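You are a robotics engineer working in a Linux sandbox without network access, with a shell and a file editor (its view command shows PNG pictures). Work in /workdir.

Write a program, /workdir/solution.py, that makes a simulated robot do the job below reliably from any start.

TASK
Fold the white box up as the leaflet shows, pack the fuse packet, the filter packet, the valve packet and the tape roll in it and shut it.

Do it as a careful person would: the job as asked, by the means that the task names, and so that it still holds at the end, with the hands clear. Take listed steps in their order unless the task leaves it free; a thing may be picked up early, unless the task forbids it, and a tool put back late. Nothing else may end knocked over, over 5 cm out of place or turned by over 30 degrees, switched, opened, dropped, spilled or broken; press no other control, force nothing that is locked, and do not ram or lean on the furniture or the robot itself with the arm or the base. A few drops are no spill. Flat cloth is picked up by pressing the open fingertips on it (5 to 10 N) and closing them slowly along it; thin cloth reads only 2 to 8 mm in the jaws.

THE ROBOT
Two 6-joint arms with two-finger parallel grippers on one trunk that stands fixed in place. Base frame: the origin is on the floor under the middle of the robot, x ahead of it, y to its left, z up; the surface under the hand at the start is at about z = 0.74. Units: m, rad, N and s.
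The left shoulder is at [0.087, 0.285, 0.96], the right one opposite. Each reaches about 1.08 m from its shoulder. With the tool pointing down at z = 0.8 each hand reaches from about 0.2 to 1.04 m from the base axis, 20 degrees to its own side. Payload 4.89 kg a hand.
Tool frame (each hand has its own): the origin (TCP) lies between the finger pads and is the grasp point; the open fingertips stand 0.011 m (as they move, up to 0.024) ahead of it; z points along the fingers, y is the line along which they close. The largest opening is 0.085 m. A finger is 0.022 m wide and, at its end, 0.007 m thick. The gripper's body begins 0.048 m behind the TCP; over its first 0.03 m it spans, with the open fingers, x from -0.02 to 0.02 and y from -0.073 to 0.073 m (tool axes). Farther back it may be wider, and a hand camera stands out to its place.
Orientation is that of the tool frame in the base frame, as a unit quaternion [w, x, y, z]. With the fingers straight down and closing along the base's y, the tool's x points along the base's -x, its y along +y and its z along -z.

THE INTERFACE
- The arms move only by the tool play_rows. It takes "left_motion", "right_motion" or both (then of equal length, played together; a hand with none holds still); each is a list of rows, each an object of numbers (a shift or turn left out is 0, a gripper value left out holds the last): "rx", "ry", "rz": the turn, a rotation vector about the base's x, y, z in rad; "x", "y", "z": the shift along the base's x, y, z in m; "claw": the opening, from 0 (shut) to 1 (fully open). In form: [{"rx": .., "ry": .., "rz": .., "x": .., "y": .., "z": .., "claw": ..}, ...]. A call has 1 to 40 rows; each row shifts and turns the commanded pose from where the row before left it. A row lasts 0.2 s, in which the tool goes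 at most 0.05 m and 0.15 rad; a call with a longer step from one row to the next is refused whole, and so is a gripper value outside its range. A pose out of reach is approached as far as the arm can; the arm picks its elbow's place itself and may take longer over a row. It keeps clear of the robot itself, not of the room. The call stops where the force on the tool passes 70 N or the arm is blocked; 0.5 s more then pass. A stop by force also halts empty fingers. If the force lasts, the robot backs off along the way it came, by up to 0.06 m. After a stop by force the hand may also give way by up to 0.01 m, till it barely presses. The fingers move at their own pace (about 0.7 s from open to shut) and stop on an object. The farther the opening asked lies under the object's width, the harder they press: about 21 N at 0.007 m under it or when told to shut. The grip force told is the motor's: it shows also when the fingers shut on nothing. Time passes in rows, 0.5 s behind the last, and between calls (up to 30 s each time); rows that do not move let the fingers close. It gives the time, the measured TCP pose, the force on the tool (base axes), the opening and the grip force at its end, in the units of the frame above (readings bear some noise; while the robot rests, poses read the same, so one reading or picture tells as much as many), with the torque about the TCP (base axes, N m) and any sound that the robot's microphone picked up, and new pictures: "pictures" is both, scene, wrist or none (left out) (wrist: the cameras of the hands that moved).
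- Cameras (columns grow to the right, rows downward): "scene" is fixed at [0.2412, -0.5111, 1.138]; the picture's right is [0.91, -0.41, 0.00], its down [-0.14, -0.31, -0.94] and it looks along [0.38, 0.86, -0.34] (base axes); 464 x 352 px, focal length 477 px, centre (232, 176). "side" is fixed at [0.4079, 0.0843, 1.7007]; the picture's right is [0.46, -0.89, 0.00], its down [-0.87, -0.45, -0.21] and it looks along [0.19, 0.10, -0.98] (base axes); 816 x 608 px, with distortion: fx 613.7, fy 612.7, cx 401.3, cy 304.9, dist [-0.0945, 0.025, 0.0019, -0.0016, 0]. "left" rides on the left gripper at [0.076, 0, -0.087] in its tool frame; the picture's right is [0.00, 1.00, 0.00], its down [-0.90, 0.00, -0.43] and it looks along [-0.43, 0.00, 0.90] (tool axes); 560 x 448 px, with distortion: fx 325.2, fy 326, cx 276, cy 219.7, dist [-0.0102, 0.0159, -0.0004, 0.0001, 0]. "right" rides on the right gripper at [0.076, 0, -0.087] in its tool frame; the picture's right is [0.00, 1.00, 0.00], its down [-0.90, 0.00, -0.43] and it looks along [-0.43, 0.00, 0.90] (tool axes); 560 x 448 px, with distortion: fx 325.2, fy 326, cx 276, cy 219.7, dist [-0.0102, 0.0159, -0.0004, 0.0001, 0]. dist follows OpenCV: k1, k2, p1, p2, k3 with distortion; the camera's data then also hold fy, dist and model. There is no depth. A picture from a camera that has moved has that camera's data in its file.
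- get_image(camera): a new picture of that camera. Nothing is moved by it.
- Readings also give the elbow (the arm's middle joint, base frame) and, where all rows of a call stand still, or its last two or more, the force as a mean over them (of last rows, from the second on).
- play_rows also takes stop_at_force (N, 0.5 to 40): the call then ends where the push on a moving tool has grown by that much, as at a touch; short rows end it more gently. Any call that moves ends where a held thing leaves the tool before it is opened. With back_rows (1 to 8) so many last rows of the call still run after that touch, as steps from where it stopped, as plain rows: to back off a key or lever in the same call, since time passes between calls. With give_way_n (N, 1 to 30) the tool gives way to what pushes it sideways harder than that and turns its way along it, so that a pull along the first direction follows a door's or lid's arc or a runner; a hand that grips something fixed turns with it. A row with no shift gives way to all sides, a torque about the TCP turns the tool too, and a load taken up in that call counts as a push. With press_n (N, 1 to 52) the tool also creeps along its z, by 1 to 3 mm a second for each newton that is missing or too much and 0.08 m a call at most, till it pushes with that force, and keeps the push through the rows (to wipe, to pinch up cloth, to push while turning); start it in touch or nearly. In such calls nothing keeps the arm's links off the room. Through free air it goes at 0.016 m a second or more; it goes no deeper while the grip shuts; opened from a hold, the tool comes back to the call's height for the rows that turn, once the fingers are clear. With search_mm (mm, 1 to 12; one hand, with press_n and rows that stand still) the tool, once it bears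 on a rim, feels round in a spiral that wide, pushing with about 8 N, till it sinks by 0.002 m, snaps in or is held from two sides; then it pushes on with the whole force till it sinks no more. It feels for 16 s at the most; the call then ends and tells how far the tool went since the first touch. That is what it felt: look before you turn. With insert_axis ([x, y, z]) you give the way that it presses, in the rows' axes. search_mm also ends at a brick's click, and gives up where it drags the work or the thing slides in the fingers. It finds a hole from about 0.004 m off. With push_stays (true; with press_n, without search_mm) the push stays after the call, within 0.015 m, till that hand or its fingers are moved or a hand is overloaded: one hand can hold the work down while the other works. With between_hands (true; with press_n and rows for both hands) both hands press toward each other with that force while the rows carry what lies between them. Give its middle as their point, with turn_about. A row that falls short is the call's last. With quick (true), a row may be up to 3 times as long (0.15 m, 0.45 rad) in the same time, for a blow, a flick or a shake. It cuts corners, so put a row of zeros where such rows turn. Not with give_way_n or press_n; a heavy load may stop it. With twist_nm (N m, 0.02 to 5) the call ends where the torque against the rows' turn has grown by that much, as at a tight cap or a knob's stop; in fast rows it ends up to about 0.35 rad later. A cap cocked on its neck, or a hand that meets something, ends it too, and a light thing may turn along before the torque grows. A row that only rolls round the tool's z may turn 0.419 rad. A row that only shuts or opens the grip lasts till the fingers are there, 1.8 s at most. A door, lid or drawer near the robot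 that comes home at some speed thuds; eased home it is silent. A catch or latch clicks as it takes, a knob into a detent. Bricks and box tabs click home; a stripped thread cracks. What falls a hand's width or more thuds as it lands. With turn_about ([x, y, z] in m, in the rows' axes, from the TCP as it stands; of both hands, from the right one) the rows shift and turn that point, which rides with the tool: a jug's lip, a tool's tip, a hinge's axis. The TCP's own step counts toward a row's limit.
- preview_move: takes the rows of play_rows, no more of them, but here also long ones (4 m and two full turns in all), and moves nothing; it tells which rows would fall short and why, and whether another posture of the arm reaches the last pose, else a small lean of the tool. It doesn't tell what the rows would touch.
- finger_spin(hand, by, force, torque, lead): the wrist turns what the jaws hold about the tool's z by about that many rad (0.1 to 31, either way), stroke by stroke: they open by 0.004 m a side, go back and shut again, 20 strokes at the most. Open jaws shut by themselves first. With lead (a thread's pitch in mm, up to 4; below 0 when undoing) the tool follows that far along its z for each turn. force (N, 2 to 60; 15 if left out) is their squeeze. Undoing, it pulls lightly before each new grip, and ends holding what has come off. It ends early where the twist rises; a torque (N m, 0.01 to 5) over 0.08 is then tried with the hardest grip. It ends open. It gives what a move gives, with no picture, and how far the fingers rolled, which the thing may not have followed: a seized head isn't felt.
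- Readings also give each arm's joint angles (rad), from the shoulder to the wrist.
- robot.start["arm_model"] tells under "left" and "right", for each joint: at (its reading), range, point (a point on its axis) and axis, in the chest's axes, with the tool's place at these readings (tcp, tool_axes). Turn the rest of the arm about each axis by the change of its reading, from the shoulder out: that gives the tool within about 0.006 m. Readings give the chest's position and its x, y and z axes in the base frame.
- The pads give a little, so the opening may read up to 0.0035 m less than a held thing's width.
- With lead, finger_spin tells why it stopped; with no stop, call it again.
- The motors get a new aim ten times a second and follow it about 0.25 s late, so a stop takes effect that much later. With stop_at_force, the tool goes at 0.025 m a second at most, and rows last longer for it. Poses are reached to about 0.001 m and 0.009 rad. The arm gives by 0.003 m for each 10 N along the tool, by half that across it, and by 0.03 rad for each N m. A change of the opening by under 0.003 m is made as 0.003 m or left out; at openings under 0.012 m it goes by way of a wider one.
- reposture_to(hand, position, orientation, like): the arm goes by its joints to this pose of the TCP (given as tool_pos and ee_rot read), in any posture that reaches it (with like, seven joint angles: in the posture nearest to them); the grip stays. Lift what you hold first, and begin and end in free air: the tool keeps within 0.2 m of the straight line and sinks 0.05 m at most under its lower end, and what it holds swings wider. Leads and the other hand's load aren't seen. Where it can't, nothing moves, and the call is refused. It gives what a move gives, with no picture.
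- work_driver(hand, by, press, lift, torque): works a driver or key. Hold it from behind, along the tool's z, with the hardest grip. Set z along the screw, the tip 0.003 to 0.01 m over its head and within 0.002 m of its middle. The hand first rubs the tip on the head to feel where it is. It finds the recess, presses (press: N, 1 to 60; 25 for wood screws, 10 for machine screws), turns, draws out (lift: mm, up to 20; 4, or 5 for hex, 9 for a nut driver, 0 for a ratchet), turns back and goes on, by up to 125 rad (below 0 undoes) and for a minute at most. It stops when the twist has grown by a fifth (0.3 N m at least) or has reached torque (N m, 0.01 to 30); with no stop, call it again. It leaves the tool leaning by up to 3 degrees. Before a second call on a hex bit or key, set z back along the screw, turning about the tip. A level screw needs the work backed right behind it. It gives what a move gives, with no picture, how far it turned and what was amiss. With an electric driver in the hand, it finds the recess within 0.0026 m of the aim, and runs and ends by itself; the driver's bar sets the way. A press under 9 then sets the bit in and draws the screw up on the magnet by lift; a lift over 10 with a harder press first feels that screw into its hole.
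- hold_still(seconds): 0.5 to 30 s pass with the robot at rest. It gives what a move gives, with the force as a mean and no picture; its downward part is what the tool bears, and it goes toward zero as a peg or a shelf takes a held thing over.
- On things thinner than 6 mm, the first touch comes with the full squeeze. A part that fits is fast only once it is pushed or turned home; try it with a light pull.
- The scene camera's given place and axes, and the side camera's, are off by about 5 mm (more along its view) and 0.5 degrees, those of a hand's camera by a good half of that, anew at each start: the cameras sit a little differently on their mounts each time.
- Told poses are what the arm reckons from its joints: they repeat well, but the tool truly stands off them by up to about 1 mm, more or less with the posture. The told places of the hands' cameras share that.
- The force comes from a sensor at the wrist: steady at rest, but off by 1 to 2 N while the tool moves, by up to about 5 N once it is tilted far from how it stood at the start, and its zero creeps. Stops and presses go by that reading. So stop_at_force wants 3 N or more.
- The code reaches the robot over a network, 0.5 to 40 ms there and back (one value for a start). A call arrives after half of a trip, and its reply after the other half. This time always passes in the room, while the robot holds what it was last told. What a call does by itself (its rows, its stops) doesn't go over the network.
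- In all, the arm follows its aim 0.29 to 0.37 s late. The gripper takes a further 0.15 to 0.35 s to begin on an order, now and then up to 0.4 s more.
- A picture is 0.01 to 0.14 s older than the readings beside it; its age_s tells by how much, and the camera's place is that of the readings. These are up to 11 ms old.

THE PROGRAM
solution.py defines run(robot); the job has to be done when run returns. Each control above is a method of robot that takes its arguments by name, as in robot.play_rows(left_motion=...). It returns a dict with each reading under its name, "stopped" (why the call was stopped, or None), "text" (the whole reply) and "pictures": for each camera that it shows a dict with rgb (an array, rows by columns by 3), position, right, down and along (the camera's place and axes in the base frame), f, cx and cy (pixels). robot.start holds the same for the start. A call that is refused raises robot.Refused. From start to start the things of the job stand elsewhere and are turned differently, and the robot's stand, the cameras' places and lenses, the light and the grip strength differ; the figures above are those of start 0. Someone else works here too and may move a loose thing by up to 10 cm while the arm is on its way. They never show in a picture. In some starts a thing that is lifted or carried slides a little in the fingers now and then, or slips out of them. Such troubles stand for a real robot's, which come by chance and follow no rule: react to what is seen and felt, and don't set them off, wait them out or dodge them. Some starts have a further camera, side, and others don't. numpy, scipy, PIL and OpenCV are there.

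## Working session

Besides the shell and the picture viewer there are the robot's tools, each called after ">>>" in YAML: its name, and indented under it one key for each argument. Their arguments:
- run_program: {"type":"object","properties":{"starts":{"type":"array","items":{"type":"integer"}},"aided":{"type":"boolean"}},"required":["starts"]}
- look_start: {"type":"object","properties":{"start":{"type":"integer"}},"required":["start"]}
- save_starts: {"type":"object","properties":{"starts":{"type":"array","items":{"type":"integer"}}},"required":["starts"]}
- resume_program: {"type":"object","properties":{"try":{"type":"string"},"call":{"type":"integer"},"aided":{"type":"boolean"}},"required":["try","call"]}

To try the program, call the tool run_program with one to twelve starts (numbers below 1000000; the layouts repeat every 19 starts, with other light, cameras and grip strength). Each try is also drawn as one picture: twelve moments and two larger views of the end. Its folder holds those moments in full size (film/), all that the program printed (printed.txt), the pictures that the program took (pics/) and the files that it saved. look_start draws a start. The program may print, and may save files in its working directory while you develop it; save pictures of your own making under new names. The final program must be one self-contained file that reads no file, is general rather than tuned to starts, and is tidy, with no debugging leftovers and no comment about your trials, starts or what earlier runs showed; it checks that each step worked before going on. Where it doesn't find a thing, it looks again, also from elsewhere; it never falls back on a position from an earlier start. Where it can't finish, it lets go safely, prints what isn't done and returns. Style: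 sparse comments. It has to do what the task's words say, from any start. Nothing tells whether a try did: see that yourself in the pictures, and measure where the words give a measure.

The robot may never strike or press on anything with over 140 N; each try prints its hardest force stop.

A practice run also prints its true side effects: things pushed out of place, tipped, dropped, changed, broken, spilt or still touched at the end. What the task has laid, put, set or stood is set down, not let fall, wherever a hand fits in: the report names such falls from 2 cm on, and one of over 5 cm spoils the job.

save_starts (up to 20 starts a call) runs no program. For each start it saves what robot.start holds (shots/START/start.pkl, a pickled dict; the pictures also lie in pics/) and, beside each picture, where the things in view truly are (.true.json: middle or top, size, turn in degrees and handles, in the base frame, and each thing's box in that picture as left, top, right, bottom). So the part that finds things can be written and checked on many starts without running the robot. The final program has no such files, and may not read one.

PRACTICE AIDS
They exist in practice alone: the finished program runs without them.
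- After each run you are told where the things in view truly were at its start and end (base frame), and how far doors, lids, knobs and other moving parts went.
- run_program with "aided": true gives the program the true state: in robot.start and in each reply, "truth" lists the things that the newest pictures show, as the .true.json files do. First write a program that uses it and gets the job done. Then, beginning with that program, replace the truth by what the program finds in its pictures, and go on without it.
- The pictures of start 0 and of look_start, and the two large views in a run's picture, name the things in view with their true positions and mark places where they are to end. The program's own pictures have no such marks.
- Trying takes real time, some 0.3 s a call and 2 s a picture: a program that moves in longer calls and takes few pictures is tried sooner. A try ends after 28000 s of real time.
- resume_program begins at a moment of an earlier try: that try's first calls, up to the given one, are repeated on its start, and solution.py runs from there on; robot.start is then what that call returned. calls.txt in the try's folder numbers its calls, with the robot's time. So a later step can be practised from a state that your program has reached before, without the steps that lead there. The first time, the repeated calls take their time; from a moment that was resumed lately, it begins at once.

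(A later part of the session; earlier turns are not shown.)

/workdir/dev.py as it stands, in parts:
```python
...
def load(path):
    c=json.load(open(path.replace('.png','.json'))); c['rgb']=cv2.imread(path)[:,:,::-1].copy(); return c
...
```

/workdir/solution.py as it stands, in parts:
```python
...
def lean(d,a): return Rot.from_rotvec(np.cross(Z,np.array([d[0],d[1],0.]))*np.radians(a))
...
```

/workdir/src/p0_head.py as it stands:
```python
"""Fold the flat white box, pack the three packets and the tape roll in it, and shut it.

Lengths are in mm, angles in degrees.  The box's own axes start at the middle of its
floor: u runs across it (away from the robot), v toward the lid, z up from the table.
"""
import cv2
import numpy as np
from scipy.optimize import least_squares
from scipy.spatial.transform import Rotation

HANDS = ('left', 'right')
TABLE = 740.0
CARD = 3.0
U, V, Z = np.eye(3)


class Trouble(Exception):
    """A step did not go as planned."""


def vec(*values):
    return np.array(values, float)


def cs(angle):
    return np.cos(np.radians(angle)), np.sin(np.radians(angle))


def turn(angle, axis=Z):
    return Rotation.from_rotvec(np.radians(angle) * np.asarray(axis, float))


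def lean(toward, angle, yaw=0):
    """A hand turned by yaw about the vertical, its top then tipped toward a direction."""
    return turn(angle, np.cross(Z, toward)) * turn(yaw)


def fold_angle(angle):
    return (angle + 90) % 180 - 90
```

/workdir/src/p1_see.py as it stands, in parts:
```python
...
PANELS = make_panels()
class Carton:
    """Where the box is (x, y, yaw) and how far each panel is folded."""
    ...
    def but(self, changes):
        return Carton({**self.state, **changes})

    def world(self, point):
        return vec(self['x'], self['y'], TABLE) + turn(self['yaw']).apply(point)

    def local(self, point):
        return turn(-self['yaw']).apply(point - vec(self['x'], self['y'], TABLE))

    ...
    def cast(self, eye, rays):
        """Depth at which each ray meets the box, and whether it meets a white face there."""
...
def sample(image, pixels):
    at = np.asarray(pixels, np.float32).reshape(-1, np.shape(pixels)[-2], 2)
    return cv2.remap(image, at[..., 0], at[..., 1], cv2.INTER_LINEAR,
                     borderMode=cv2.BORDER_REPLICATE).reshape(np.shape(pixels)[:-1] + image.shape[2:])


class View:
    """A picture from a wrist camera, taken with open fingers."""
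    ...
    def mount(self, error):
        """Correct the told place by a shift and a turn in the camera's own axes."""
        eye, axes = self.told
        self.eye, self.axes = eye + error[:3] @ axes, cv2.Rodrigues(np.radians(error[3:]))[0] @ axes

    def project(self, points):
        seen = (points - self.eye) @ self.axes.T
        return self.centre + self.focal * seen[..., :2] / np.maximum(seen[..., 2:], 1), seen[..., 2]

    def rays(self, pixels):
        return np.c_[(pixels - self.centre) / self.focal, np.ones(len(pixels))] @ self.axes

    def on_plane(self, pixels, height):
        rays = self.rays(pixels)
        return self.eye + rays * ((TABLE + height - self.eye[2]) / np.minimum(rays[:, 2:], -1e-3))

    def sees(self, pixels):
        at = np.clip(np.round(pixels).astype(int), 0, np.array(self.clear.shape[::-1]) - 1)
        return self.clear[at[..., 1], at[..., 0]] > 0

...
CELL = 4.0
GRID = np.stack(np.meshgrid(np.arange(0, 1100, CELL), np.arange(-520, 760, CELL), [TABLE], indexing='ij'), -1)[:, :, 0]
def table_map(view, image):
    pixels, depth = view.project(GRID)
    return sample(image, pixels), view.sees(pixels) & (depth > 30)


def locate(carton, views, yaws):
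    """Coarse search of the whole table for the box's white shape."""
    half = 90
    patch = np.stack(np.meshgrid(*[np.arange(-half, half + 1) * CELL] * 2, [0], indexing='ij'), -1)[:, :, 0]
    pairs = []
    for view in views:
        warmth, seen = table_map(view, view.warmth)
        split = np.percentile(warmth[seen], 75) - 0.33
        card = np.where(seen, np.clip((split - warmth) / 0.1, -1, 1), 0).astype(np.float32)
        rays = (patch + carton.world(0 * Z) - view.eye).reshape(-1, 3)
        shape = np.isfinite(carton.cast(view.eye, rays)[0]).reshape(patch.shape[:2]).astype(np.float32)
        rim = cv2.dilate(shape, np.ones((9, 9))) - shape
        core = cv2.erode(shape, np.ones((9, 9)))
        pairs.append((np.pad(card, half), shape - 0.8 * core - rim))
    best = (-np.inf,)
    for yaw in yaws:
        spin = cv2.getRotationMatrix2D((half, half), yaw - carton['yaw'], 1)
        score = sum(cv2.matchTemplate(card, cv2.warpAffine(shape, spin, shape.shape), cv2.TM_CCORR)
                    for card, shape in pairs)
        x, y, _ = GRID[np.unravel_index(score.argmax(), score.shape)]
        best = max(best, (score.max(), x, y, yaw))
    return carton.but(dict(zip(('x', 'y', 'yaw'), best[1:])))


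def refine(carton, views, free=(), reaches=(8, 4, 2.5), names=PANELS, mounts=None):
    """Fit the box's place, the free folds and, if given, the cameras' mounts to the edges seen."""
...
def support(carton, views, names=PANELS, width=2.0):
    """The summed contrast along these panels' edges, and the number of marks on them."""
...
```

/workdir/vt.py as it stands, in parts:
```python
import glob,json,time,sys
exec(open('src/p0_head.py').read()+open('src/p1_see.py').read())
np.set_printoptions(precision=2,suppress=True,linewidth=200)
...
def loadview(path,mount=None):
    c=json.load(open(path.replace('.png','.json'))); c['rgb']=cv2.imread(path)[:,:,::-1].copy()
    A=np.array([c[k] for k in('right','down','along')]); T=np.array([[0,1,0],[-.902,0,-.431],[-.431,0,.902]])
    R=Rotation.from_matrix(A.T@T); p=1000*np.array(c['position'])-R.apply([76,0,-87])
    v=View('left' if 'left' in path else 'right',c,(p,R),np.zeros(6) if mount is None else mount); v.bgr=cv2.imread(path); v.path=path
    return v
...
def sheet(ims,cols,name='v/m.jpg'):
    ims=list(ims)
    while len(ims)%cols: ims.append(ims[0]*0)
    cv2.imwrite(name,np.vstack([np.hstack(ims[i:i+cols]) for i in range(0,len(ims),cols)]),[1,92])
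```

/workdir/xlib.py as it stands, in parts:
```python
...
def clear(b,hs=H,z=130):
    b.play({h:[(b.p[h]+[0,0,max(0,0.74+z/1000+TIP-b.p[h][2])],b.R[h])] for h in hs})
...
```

View /workdir/v/col.jpg

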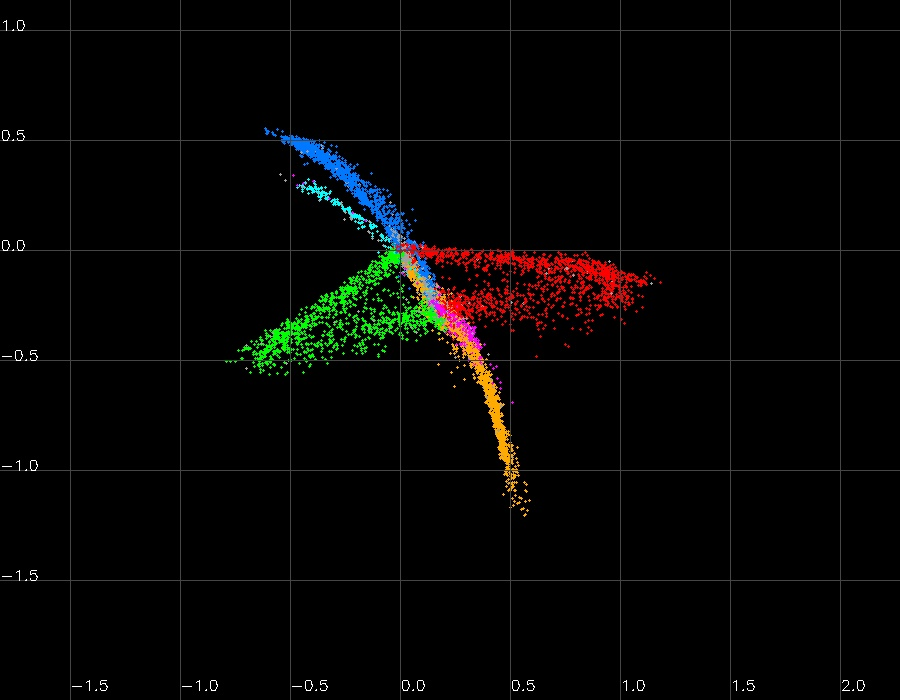

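```bash
cd /workdir && python3 - <<'EOF'
s=open('src/p1_see.py').read()
s=s.replace("np.percentile(warmth[seen], 75) - 0.33","np.percentile(warmth[seen], 70) - 0.25")
open('src/p1_see.py','w').write(s)
EOF
cat > src/p2_things.py <<'EOF'
def white_of(carton, views):
    """The colour of the card in these views, which tells the camera's colour cast."""
    colours = []
    for view in views:
        pixels = np.mgrid[:view.clear.shape[1]:6, :view.clear.shape[0]:6].reshape(2, -1).T.astype(float)
        pixels = pixels[view.sees(pixels)]
        colours.append(sample(view.colour, pixels)[carton.cast(view.eye, view.rays(pixels))[1]])
    colours = np.vstack(colours)
    return np.median(colours - colours[:, 1:2], 0) if len(colours) > 30 else None


def table_edge(carton, views):
    """The x of the table's front edge: walking toward the robot, where the wood ends."""
    xs = GRID[:, 0, 0]
    ends = []
    for view in views:
        colour, seen = table_map(view, view.colour)
        seen &= ~np.isfinite(carton.cast(view.eye, (GRID - view.eye).reshape(-1, 3))[0]).reshape(seen.shape)
        seen = (cv2.erode(seen.astype(np.uint8), np.ones((5, 5))) > 0) & (np.abs(GRID[..., 1]) < 450)
        tint = colour[..., [0, 2]] - colour[..., 1:2]
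        wood = np.median(tint[seen & (np.abs(GRID[..., 0] - carton['x'] - 20) < 100)], 0)
        like = np.where(np.abs(tint - wood).max(2) < 0.15, 1, -1) * seen
        ends.append(like.sum(1) / (seen.sum(1) + 20))
    woodiness = np.sum(ends, 0) * (xs < carton['x'] + 20)
    return xs[np.cumsum(woodiness).argmin()] + CELL / 2


# ---------------------------------------------------------------- finding the goods

GOODS = {
    'fuse packet': ((55, 35, 17), lambda r, b: r + 0.5 * b < -0.22),
    'filter packet': ((60, 40, 18), lambda r, b: (b - r > 0.28) & (b > 0.1)),
    'valve packet': ((50, 36, 18), lambda r, b: (r + 0.55 * b > 0.3) & (r + b > 0.1)),
    'tape roll': ((44, 44, 17), lambda r, b: (b < -0.56) & (r > 0.28) & (r + b < -0.05)),
}
FAN = np.c_[cs(np.arange(0, 360, 15))]


class Thing:
    """One of the goods as it lies: size is its length, width and height, yaw that of its length."""

    def __init__(self, name, size, place, yaw):
        self.name, self.size, self.place, self.yaw = name, vec(*size), vec(*place), fold_angle(yaw)
        self.flat = size[2] == min(size)

    def corners(self):
        if self.name == 'tape roll':
            rings = np.array([(c, n, k) for c, n in FAN for k in (-1, 1)])
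            shape = rings if self.flat else rings[:, [0, 2, 1]]
        else:
            shape = np.array([(i, j, k) for i in (-1, 1) for j in (-1, 1) for k in (-1, 1)])
        return turn(self.yaw).apply(shape * self.size / 2) + vec(*self.place, TABLE + 1.5 + self.size[2] / 2)


def blobs(name, view, white):
    """Outlines of the patches that have this thing's colour and lie wholly in view."""
    colour = view.colour - white
    mask = GOODS[name][1](colour[..., 0] - colour[..., 1], colour[..., 2] - colour[..., 1])
    mask = (mask & (view.colour.max(2) > 3.1) & (view.clear > 0)).astype(np.uint8)
    solid = cv2.morphologyEx(mask, cv2.MORPH_OPEN, np.ones((3, 3)))
    count, labels = cv2.connectedComponents(cv2.dilate(mask, np.ones((3, 3))))
    border = cv2.erode(view.clear, np.ones((5, 5))) == 0
    for label in np.flatnonzero(np.bincount(labels[solid > 0], minlength=count) > 40):
        patch = (labels == label) & (mask > 0)
        if not (patch & border).any():
            yield cv2.convexHull(np.argwhere(patch)[:, ::-1].astype(np.int32))[:, 0].astype(float)


def fit_thing(name, sightings):
    """The way of lying that best explains the outlines, and by how many mm it misses them."""
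    view, outline = sightings[0]
    place = view.on_plane(outline, 10)[:, :2]
    place = (place.min(0) + place.max(0)) / 2
    a, b, c = GOODS[name][0]
    best = (np.inf, None)
    for size in dict.fromkeys([(a, b, c), (a, c, b), (b, c, a)]):
        def misfit(values):
            corners = Thing(name, size, values[:2], values[2]).corners()
            gaps = []
            for each, seen in sightings:
                pixels, depth = each.project(corners)
                gaps.append(((pixels @ FAN.T).max(0) - (seen @ FAN.T).max(0)) * depth.mean() / each.focal[0])
            return np.concatenate(gaps)

        yaw = min(range(0, 180, 12), key=lambda guess: np.abs(misfit(vec(*place, guess))).sum())
        fit = least_squares(misfit, vec(*place, yaw), loss='soft_l1', max_nfev=15)
        miss = np.abs(fit.fun).mean() + (0 if size[2] == c else 0.5)
        best = min(best, (miss, Thing(name, size, fit.x[:2], fit.x[2])), key=lambda pair: pair[0])
    return best


def find_thing(name, views, whites, edge):
    best = (6.0, None)
    for view in views:
        for outline in blobs(name, view, whites[view.hand]):
            spread = view.on_plane(outline, 10)[:, :2]
            if spread[:, 0].mean() > edge - 20 and 25 < np.ptp(spread, axis=0).max() < 120:
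                best = min(best, fit_thing(name, [(view, outline)]), key=lambda pair: pair[0])
    return best[1]


EOF
sed -i "s#open('src/p1_see.py').read())#open('src/p1_see.py').read()+open('src/p2_things.py').read())#" vt.py
cat > t5.py <<'EOF'
from vt import *
ims=[]
for s in (9,15,17):
    f=sorted(x for x in glob.glob(f'runs/044_start{s}/pics/*.png') if ('left' in x or 'right' in x) and '/000_' not in x)
    vs=[loadview(x) for x in f]; m={h:np.zeros(6) for h in HANDS}
    th={t['name']:t for g in glob.glob(f'shots/{s}/pics/*.true.json') for t in json.load(open(g))['things']}
    c=refine(locate(Carton().but({'x':500,'y':100}),vs[:4],np.arange(-45,46,3)),vs[:4],mounts=m)
    for v in vs: v.mount(m[v.hand])
    W={h:white_of(c,[v for v in vs[:4] if v.hand==h]) for h in HANDS}; e=table_edge(c,vs[:4]); print(s,np.array([c[k] for k in('x','y','yaw')]),m,'edge',e)
    for n in GOODS:
        out=[]
        for v in vs[:8]:
            for o in blobs(n,v,W[v.hand]):
                sp=v.on_plane(o,10)[:,:2]
                if not 25<np.ptp(sp,axis=0).max()<120 or sp[:,0].mean()<e-20: continue
                ms,t=fit_thing(n,[(v,o)]); d=t.place-1000*np.array(th[n]['centre'][:2])
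                out.append(f"{ms:.1f}:{d[0]:.0f},{d[1]:.0f},{fold_angle(t.yaw-th[n]['yaw']):.0f}{'' if t.flat else 'UP'}")
                if v is vs[4] or v is vs[6]:
                    im=v.bgr.copy(); im=cv2.resize(im,None,fx=2,fy=2); cv2.polylines(im,[(o*2+1).astype(np.int32)],True,(255,0,255),1); x,y=(o.mean(0)*2).astype(int)
                    ims.append(cv2.getRectSubPix(im,(200,200),(int(x),int(y))))
        print('  ',n,*out)
sheet(ims,7)
EOF
python3 t5.py
```

```text
9 [396.38 203.07 -33.76] {'left': array([-1.64,  1.35, -4.76, -0.14, -0.11, -0.21]), 'right': array([ 1.69,  1.28, -3.79, -0.05, -0.05, -0.47])} edge 234.0
   fuse packet 8.9:-33,-2,19UP 8.2:7,3,21UP 7.8:-12,-5,43 8.9:23,1,44
   filter packet
   valve packet 1.6:-2,1,-1
   tape roll 9.1:-30,7,10UP 1.5:-3,1,24 1.1:-2,4,-25
15 [336.97 197.02 -15.14] {'left': array([-0.18, -2.62,  2.44,  0.53, -0.03, -0.46]), 'right': array([ 0.05,  0.55,  6.85, -0.07, -0.15, -0.28])} edge 142.0
   fuse packet 19.2:-71,-241,-34UP 8.7:-49,-176,-35 7.6:-61,-183,35UP
   filter packet 5.8:-19,0,-10UP 7.0:-23,-2,6UP 6.4:-5,2,-30 6.0:-18,-2,17UP 12.2:13,-6,36UP
   valve packet 1.7:4,-1,-1 5.3:-7,-13,22UP
   tape roll 1.5:3,-1,-12 0.6:2,-1,3 12.7:-328,90,44UP
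17 [410.12  51.46 -17.23] {'left': array([ 0.88, -1.19,  2.07, -0.08,  0.1 , -0.26]), 'right': array([-2.86, -0.65,  6.43, -0.02,  0.72, -0.01])} edge 238.0
   fuse packet 4.1:-12,-1,-8UP 4.1:-6,-4,18
   filter packet 9.1:-29,9,-51UP
   valve packet 1.5:-0,-3,1
   tape roll 0.9:0,-3,45 0.7:5,0,58
```

View /workdir/v/m.jpg

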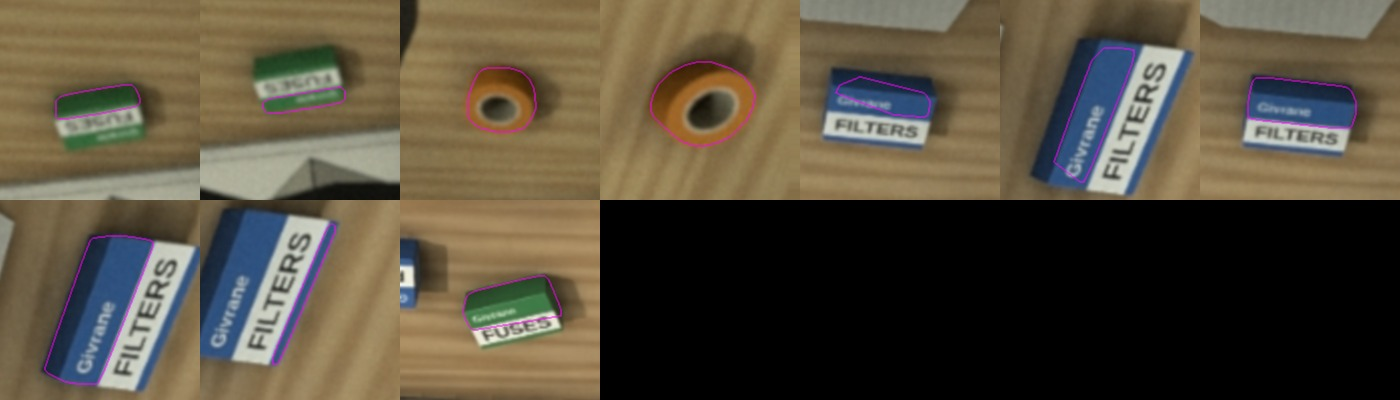

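```bash
cd /workdir && python3 - <<'EOF'
s=open('src/p2_things.py').read()
s=s.replace("lambda r, b: r + 0.5 * b < -0.22","lambda r, b: (r + 0.5 * b < -0.15) & (b < 0)")
s=s.replace("(b - r > 0.28) & (b > 0.1)","(b - r > 0.2) & (b > 0.08)")
s=s.replace("""    count, labels = cv2.connectedComponents(cv2.dilate(mask, np.ones((3, 3))))
""","""    mask = cv2.morphologyEx(mask, cv2.MORPH_OPEN, np.ones((2, 2)))
    label_width = int(24 * view.focal[0] / (view.eye[2] - TABLE)) | 1
    count, labels = cv2.connectedComponents(cv2.dilate(mask, np.ones((label_width, label_width))))
""").replace("[:, 0].astype(float)","[:, 0] - 0.5")
open('src/p2_things.py','w').write(s)
EOF
sed -i 's/mounts=m)$/mounts=m); c2=locate(c,vs[4:],np.arange(-30,31,3)); m={h:np.zeros(6) for h in HANDS}; [v.mount(m[v.hand]) for v in vs]; refine(c2,vs[4:],mounts=m)/' t5.py; python3 t5.py
python3 - <<'EOF'
from vt import *
ims=[]
for s in (9,15,17):
    f=sorted(x for x in glob.glob(f'runs/044_start{s}/pics/*.png') if ('left' in x or 'right' in x) and '/000_' not in x)
    for x in f[2:4]:
        v=loadview(x); c,seen=table_map(v,v.colour); t=c[...,[0,2]]-c[...,1:2]; t=t-np.median(t[90:130][seen[90:130]],0)
        a=np.exp(c[...,::-1])*1.4*seen[...,None]; b=np.clip(128+400*np.dstack([t[...,1],t[...,0]*0,t[...,0]]),0,255)*seen[...,None]
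        ims.append(np.clip(np.vstack([a[:110],b[:110]]),0,255).astype(np.uint8))
sheet([cv2.resize(i,None,fx=1.6,fy=1.6) for i in ims],3)
EOF
```

```text
9 [396.38 203.07 -33.76] {'left': array([ 0.16,  0.94, -4.21,  0.16,  0.04, -0.49]), 'right': array([ 2.21,  1.87, -2.8 , -0.12, -0.02, -0.62])} edge 234.0
   fuse packet 1.1:2,0,-1 1.0:1,0,1
   filter packet
   valve packet 1.6:3,2,-1
   tape roll 9.1:-27,7,10UP 1.4:-0,1,39 1.1:-0,0,-40
15 [336.97 197.02 -15.14] {'left': array([-0.25, -1.66,  2.87,  0.  , -0.13, -0.1 ]), 'right': array([ 2.62, -1.48,  6.93, -0.29, -0.06, -0.03])} edge 142.0
   fuse packet
   filter packet 2.0:-6,1,1UP 2.1:-8,0,3UP 2.1:0,2,-0 1.6:-9,0,-1UP
   valve packet 1.7:2,0,-1 1.5:-1,1,1
   tape roll 1.5:2,0,3 0.6:-1,1,64 12.9:-332,91,44UP
17 [410.12  51.46 -17.23] {'left': array([ 3.24, -2.58,  1.84,  0.02, -0.11,  0.06]), 'right': array([-0.75,  0.83,  7.59, -0.12,  0.48,  0.32])} edge 234.0
   fuse packet 1.1:1,2,1 1.1:-0,2,1
   filter packet
   valve packet 1.6:-1,2,1
   tape roll 1.0:1,2,0 0.7:0,3,-1
```

View /workdir/v/m.jpg

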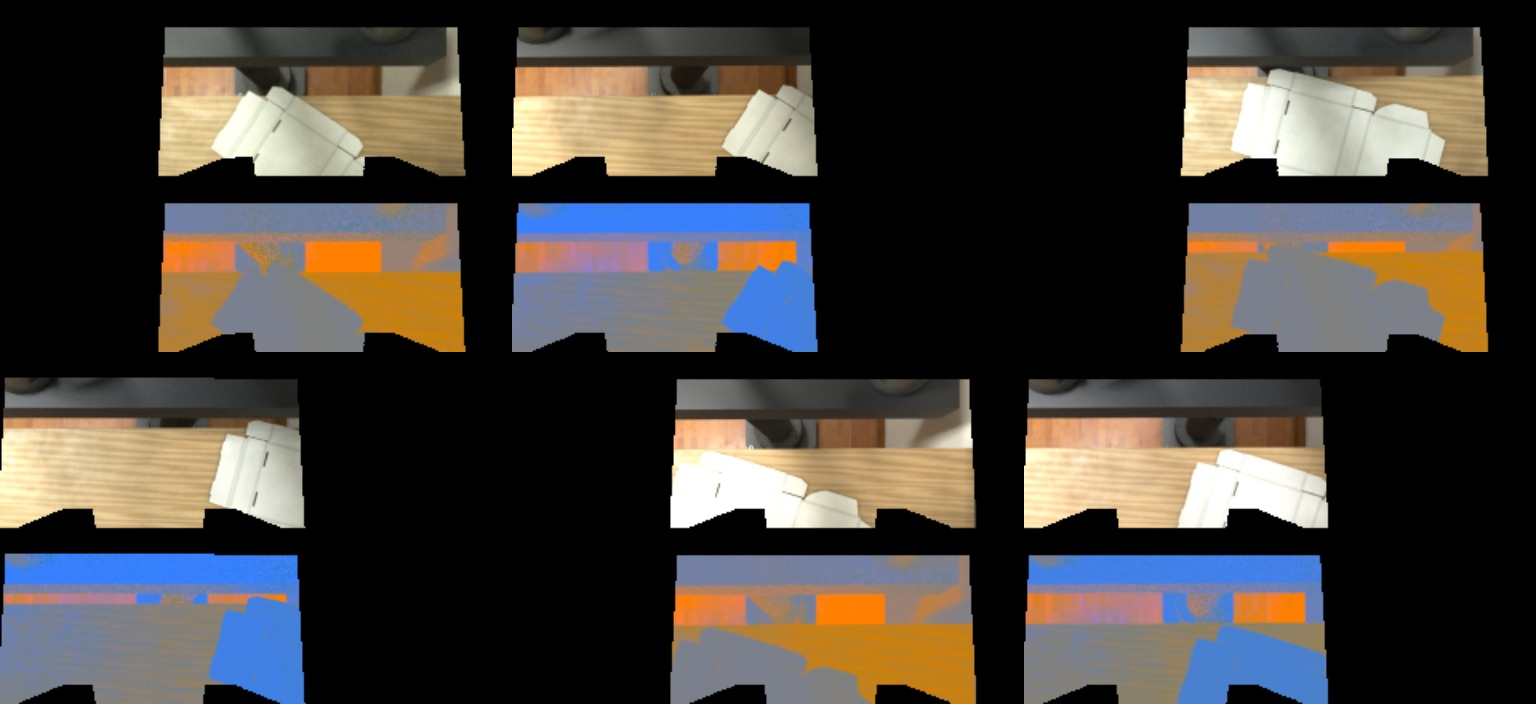

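```bash
cd /workdir
python3 - <<'EOF'
s=open('src/p2_things.py').read()
old=s[s.index("        tint = colour"):s.index("        ends.append")]
new='''        tint = np.dstack([colour[..., 0] - colour[..., 1], colour[..., 2] - colour[..., 1], colour[..., 1]])
        wood = np.median(tint[seen & (np.abs(GRID[..., 0] - carton['x'] - 20) < 100)], 0)
        like = np.where((np.abs(tint - wood) < [0.09, 0.17, 0.7]).all(2), 1, -1) * seen
'''
s=s.replace(old,new)
old=s[s.index("def blobs"):s.index("def fit_thing")]
new='''def blobs(name, view, white):
    """Outlines of the patches of this thing's colour, and whether each lies wholly in view."""
    colour = view.colour - white
    mask = GOODS[name][1](colour[..., 0] - colour[..., 1], colour[..., 2] - colour[..., 1])
    mask = (mask & (view.colour.max(2) > 3.1) & (view.clear > 0)).astype(np.uint8)
    mask = cv2.morphologyEx(mask, cv2.MORPH_OPEN, np.ones((2, 2)))
    solid = cv2.morphologyEx(mask, cv2.MORPH_OPEN, np.ones((3, 3)))
    label_width = int(24 * view.focal[0] / (view.eye[2] - TABLE)) | 1
    count, labels = cv2.connectedComponents(cv2.dilate(mask, np.ones((label_width, label_width))))
    border = cv2.erode(view.clear, np.ones((5, 5))) == 0
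    for label in np.flatnonzero(np.bincount(labels[solid > 0], minlength=count) > 40):
        patch = (labels == label) & (mask > 0)
        outline = cv2.convexHull(np.argwhere(patch)[:, ::-1].astype(np.int32))[:, 0] - 0.5
        yield outline, not (patch & border).any()


'''
s=s.replace(old,new)
old=s[s.index("def fit_thing"):]
new='''def fit_thing(name, view, outline):
    """The way of lying that best explains the outline, and by how many mm it misses it."""
    spread = view.on_plane(outline, 10)[:, :2]
    place = (spread.min(0) + spread.max(0)) / 2
    a, b, c = GOODS[name][0]
    fits = []
    for size in dict.fromkeys([(a, b, c), (a, c, b), (b, c, a)]):
        def misfit(values):
            pixels, depth = view.project(Thing(name, size, values[:2], values[2]).corners())
            return ((pixels @ FAN.T).max(0) - (outline @ FAN.T).max(0)) * depth.mean() / view.focal[0]

        yaw = min(range(0, 180, 12), key=lambda guess: np.abs(misfit(vec(*place, guess))).sum())
        fit = least_squares(misfit, vec(*place, yaw), loss='soft_l1', max_nfev=15)
        fits.append((np.abs(fit.fun).mean() + (0 if size[2] == c else 1), Thing(name, size, fit.x[:2], fit.x[2])))
    return min(fits, key=lambda pair: pair[0])


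def find_thing(name, views, whites, edge):
    best = (9.0, None)
    for view in views:
        for outline, whole in blobs(name, view, whites[view.hand]):
            spread = view.on_plane(outline, 10)[:, :2]
            x, y = spread.mean(0)
            if edge + 5 < x < 950 and abs(y) < 650 and 25 < np.ptp(spread, axis=0).max() < 120:
                miss, thing = fit_thing(name, view, outline)
                thing.sure = whole and miss < 3.5
                best = min(best, (miss + (0 if whole else 2), thing), key=lambda pair: pair[0])
    return best[1]


'''
s=s.replace(old,new).replace("        self.flat = size[2] == min(size)\n","        self.flat = size[2] == min(size)\n        self.sure = False\n")
open('src/p2_things.py','w').write(s)
s=open('src/p1_see.py').read()
s=s.replace('''    def local(self, point):''','''    def pose(self, point, attitude, *opening):
        return (self.world(point), turn(self['yaw']) * attitude, *opening)

    def local(self, point):''')
s+='''def family(name):
    return [name] + [kin for child, panel in PANELS.items() if panel.parent == name for kin in family(child)]


def measure(expected, views, ranges):
    """Find the box again, and the folds named in ranges, each between its two bounds."""
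    moved = {kin for name in ranges for kin in family(name)}
    fixed = [name for name in PANELS if name not in moved]
    guesses = expected, locate(expected, views, expected['yaw'] + np.arange(-30, 31, 3))
    carton = max((refine(guess, views, names=fixed) for guess in guesses), key=lambda c: support(c, views, fixed)[0])
    for name, (low, high) in ranges.items():
        others = {kin for later in ranges if later != name and later in family(name) for kin in family(later)}
        names = [kin for kin in family(name) if kin not in others]

        def score(candidate):
            total, count = support(candidate, views, names)
            return total - 0.2 * count

        carton = max((carton.but({name: angle}) for angle in np.arange(low, high + 1, 2.0)), key=score)
    return refine(carton, views, list(ranges), reaches=(3, 2.5))


'''
open('src/p1_see.py','w').write(s)
EOF
cat > src/p3_arms.py <<'EOF'
# ---------------------------------------------------------------- the arms

DOWN = Rotation.from_matrix(np.diag([-1.0, 1.0, -1.0]))
UPRIGHT = turn(0)
TIP = 24.0
OPEN = 85.0
FINGERTIP = np.array([(x, y, 0) for x in (-11, 11) for y in (-7.5, 7.5)], float)


class Arms:
    """A pose is the place of the shut fingertips, the hand's turn from straight down and maybe an opening."""

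    def __init__(self, robot):
        self.robot, self.last = robot, robot.start
        self.height = dict.fromkeys(HANDS, 0.0)
        self.mounts = {hand: np.zeros(6) for hand in HANDS}
        self.opening = {hand: self.gap(hand) for hand in HANDS}
        self.aim = {hand: self.tool(hand) for hand in HANDS}
        self.clicks = 0

    def tool(self, hand):
        w, x, y, z = self.last[hand + '_ee_rot']
        return 1000 * vec(*self.last[hand + '_tool_pos']), Rotation.from_quat([x, y, z, w])

    def tip(self, hand, tool=None):
        place, rotation = tool or self.tool(hand)
        return place + rotation.apply(TIP * Z) - self.height[hand] * Z

    def pose(self, hand):
        return self.tip(hand, self.aim[hand]), self.aim[hand][1] * DOWN.inv()

    def force(self, hand):
        return vec(*self.last[hand + '_contact_force'])

    def gap(self, hand):
        return 1000 * self.last[hand + '_opening']

    def rows(self, paths, step, swing):
        aim, opening = dict(self.aim), dict(self.opening)
        rows = {hand: [] for hand in paths}
        for index in range(max(map(len, paths.values()))):
            legs = {}
            for hand, path in paths.items():
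                point, attitude, *wide = path[min(index, len(path) - 1)]
                rotation = attitude * DOWN
                place = point + self.height[hand] * Z - rotation.apply(TIP * Z)
                legs[hand] = place - aim[hand][0], (rotation * aim[hand][1].inv()).as_rotvec(), wide
                aim[hand] = place, rotation
            count = int(np.ceil(max(max(np.linalg.norm(shift) / step, np.linalg.norm(spin) / swing, 1e-6,
                                        abs(wide[0] - opening[hand]) / step if wide else 0)
                                    for hand, (shift, spin, wide) in legs.items())))
            for hand, (shift, spin, wide) in legs.items():
                row = dict(zip(('x', 'y', 'z', 'rx', 'ry', 'rz'), (np.r_[shift / 1000, spin] / count).tolist()))
                widths = np.linspace(opening[hand], wide[0], count + 1)[1:] if wide else ()
                rows[hand] += [{**row, 'claw': float(w / OPEN)} for w in widths] or [row] * count
                opening[hand] = wide[0] if wide else opening[hand]
        return rows, aim, opening

    def move(self, paths, step=40, swing=0.14, opening=None, settle=0, may_stop=False, **options):
        """Go through these poses, step mm a row at most.  False if it was stopped and that is allowed."""
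        rows, self.aim, self.opening = self.rows(paths, step, swing)
        for hand in paths:
            rows[hand] = rows[hand] + [{'x': 0.0}] * settle
            if opening is not None:
                rows[hand][0] = {**rows[hand][0], 'claw': float(opening / OPEN)}
                self.opening[hand] = opening
        total = max(map(len, rows.values()))
        for first in range(0, total, 40):
            self.last = self.robot.play_rows(**{hand + '_motion': each[first:first + 40] for hand, each in rows.items()},
                                             **(options if first + 40 >= total or may_stop else {}))
            self.clicks += self.last['text'].count('click')
            reason = self.last['stopped'] or ('out of reach' if 'out of reach' in self.last['text'] else None)
            if reason:
                for hand in HANDS if self.last['stopped'] else paths:
                    self.aim[hand] = self.tool(hand)
                for hand in paths:
                    self.opening[hand] = min(self.gap(hand), OPEN)
                if may_stop:
                    return False
                raise Trouble(reason)
        return True

    def grip(self, hand, opening):
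        self.move({hand: [self.pose(hand)]}, opening=opening, may_stop=True)

    def wait(self, seconds):
        self.last = self.robot.hold_still(seconds=seconds)

    def rise(self, hands, height, **options):
        paths = {}
        for hand in hands:
            point, attitude = self.pose(hand)
            if point[2] < TABLE + height - 1:
                paths[hand] = [(vec(*point[:2], TABLE + height), attitude)]
        if paths:
            self.move(paths, **options)

    def look(self, poses):
        self.move({hand: [pose] for hand, pose in poses.items()}, opening=OPEN, settle=3, pictures='wrist')
        pictures = self.last['pictures']
        return [View(hand, pictures[hand] if hand in pictures else self.robot.get_image(camera=hand)['pictures'][hand],
                     self.tool(hand), self.mounts[hand]) for hand in poses]


# ---------------------------------------------------------------- finger poses, in the box's axes

def reaching(point, attitude, *ways):
    """The pose in which the fingertip's outline reaches just to the point in each of these ways."""
    outline = (attitude * DOWN).apply(FINGERTIP)
    return point - sum(way * (outline @ way).max() for way in ways), attitude


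def give(attitude, force):
    """How far the arm yields to this force on the fingertip."""
    axis = attitude.apply(Z)
    along = axis * (axis @ force)
    return 0.3 * along + 0.55 * (force - along)


class Crease:
    """A panel that lies flat from its hinge outward, and the finger that folds it up with its side."""

    def __init__(self, hinge, outward, length, yaw, away=0 * V):
        self.hinge, self.outward, self.length, self.yaw, self.away = vec(*hinge), outward, length, yaw, away

    def underside(self, angle, radius, gap=0):
        c, n = cs(angle)
        depth = CARD / 2 + gap
        return self.hinge + self.outward * (radius * c + depth * n) + Z * (radius * n - depth * c)

    def finger(self, corner, angle, tilt):
        c, n = cs(tilt)
        sway = np.clip((angle - 35) / 3, 0, 12)
        return corner + 11 * (self.outward * c - Z * n), lean(self.away, sway) * lean(self.outward, tilt, self.yaw)

    def at_edge(self, angle, push, rise=0):
        return self.finger(self.underside(angle, self.length) - self.outward * push + Z * rise, angle, 0)

    def on_face(self, angle, radius, tilt):
        c, n = cs(tilt)
        if angle < 90 - tilt:
            corner = self.underside(angle, self.length) - (self.length - radius) * (self.outward * n + Z * c)
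        else:
            corner = self.underside(angle, radius, max(0, 22 * cs(angle + tilt - 180)[1]))
        return self.finger(vec(*corner[:2], max(corner[2], 22 * n + 1)), angle, tilt)

    def lifting(self, squeeze):
        """A hard push toward the hinge makes the edge stick to the finger, which then follows its arc."""
        shares = (6, 1), (12, 1), (20, 1), (30, 0.9), (40, 0.8), (50, 0.7), (60, 0.6)
        arc = [self.at_edge(a, squeeze * k * cs(a)[0], -0.57 * squeeze * k * cs(a)[1]) for a, k in shares]
        return arc + [self.at_edge(70, 3, -7), self.at_edge(80, 2.5, -10), self.at_edge(90, 2.5, -13)]

    def over(self, angle):
        return self.on_face(angle, self.length - 13 + np.clip(angle - 120, 0, 30) / 10, np.clip((angle - 90) / 3, 0, 20))


def behind_ear(su, sv, side, angle, up=8):
    """The finger against the outside of an ear that is turned in by this angle."""
    c, n = cs(side)
    upward, inward = vec(su * c, 0, n), vec(-su * n, 0, c)
    c, n = cs(angle)
    along, out = c * sv * V + n * inward, n * sv * V - c * inward
    attitude = lean(su * U, 90 - side)
    section = np.vstack([FINGERTIP, FINGERTIP * [8 / 11, 12.5 / 7.5, 0]])
    stand_off = CARD / 2 + ((attitude * DOWN).apply(section) @ -out).max()
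    return vec(su * 91.5, sv * 78.3, CARD / 2) + upward * up + along * 36 + out * stand_off, attitude


def on_inner_wall(front, tilt, up=14):
    c, n = cs(front)
    return vec(0, -81.5 - 55 * c, 1.5 + 55 * n) + lean(-V, tilt).apply(up * Z), lean(-V, tilt)


def front_face(angle, radius):
    c, n = cs(angle)
    return vec(0, -81.5 - radius * c - 1.5 * n, 1.5 + radius * n - 1.5 * c)


def jaws(point, tilt, opening):
    """Open jaws with the outer finger's tip at this point; the tips draw back as they open."""
    attitude = lean(-V, tilt)
    drawn_back = 0.93 * (57 - np.sqrt(57 ** 2 - (opening / 2 - 5) ** 2))
    return point + attitude.apply(vec(0, opening / 2, -drawn_back)), attitude, opening


def jaws_round_wall(front, inner, radius):
    """One finger outside the front wall, the other on the inner wall that rolls over it."""
    outer = front_face(front, radius)
    c, n = cs(180 - front - inner)
    span = on_inner_wall(front, 0, 0)[0] + 31 * vec(0, c, n) + 1.5 * vec(0, -n, c) - outer
    return jaws(outer, np.degrees(np.arctan2(span[2], span[1])), np.linalg.norm(span))


def on_flap(lid, up=20):
    c, n = cs(lid)
    attitude = lean(-V, lid - 28)
    return vec(0, 81.5 + 201.1 * c, 1.5 + 201.1 * n) + attitude.apply(up * Z), attitude


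def behind_lid(back, lid, radius, tilt=25):
    c, n = cs(back)
    return Crease((0, 81.5 + 48.1 * c, 1.5 + 48.1 * n), V, 153, -90).on_face(back + lid, radius, tilt)


def on_lid_hinge(lid, radius, force, slant):
    """The fingertip flat on the lid astride its hinge: it pins the box and sets the lid's angle."""
    attitude = lean(V, 90 - lid, -90)
    point = vec(0, 81.5, 49.6) + attitude.apply(vec(-radius, 0, CARD / 2)[[1, 0, 2]] if False else 0 * Z)
    c, n = cs(90 + lid)
    point = vec(0, 81.5, 49.6) + radius * vec(0, c, n) + 1.5 * vec(0, n, -c)
    return point - give(attitude, force * lean(V, slant).apply(Z)), attitude


def against_flap(lid, flap):
    c, n = cs(90 + lid)
    hinge = vec(0, 81.5 + 153 * c, 49.6 + 153 * n)
    c, n = cs(90 + lid + flap)
    attitude = lean(-V, 30, 90)
    return hinge + 20 * vec(0, c, n) + 1.5 * vec(0, n, -c) - 11 * vec(0, *cs(30)), attitude


EOF
sed -i '/if False else 0 \* Z/d' src/p3_arms.py
```

```text
(no output)
```

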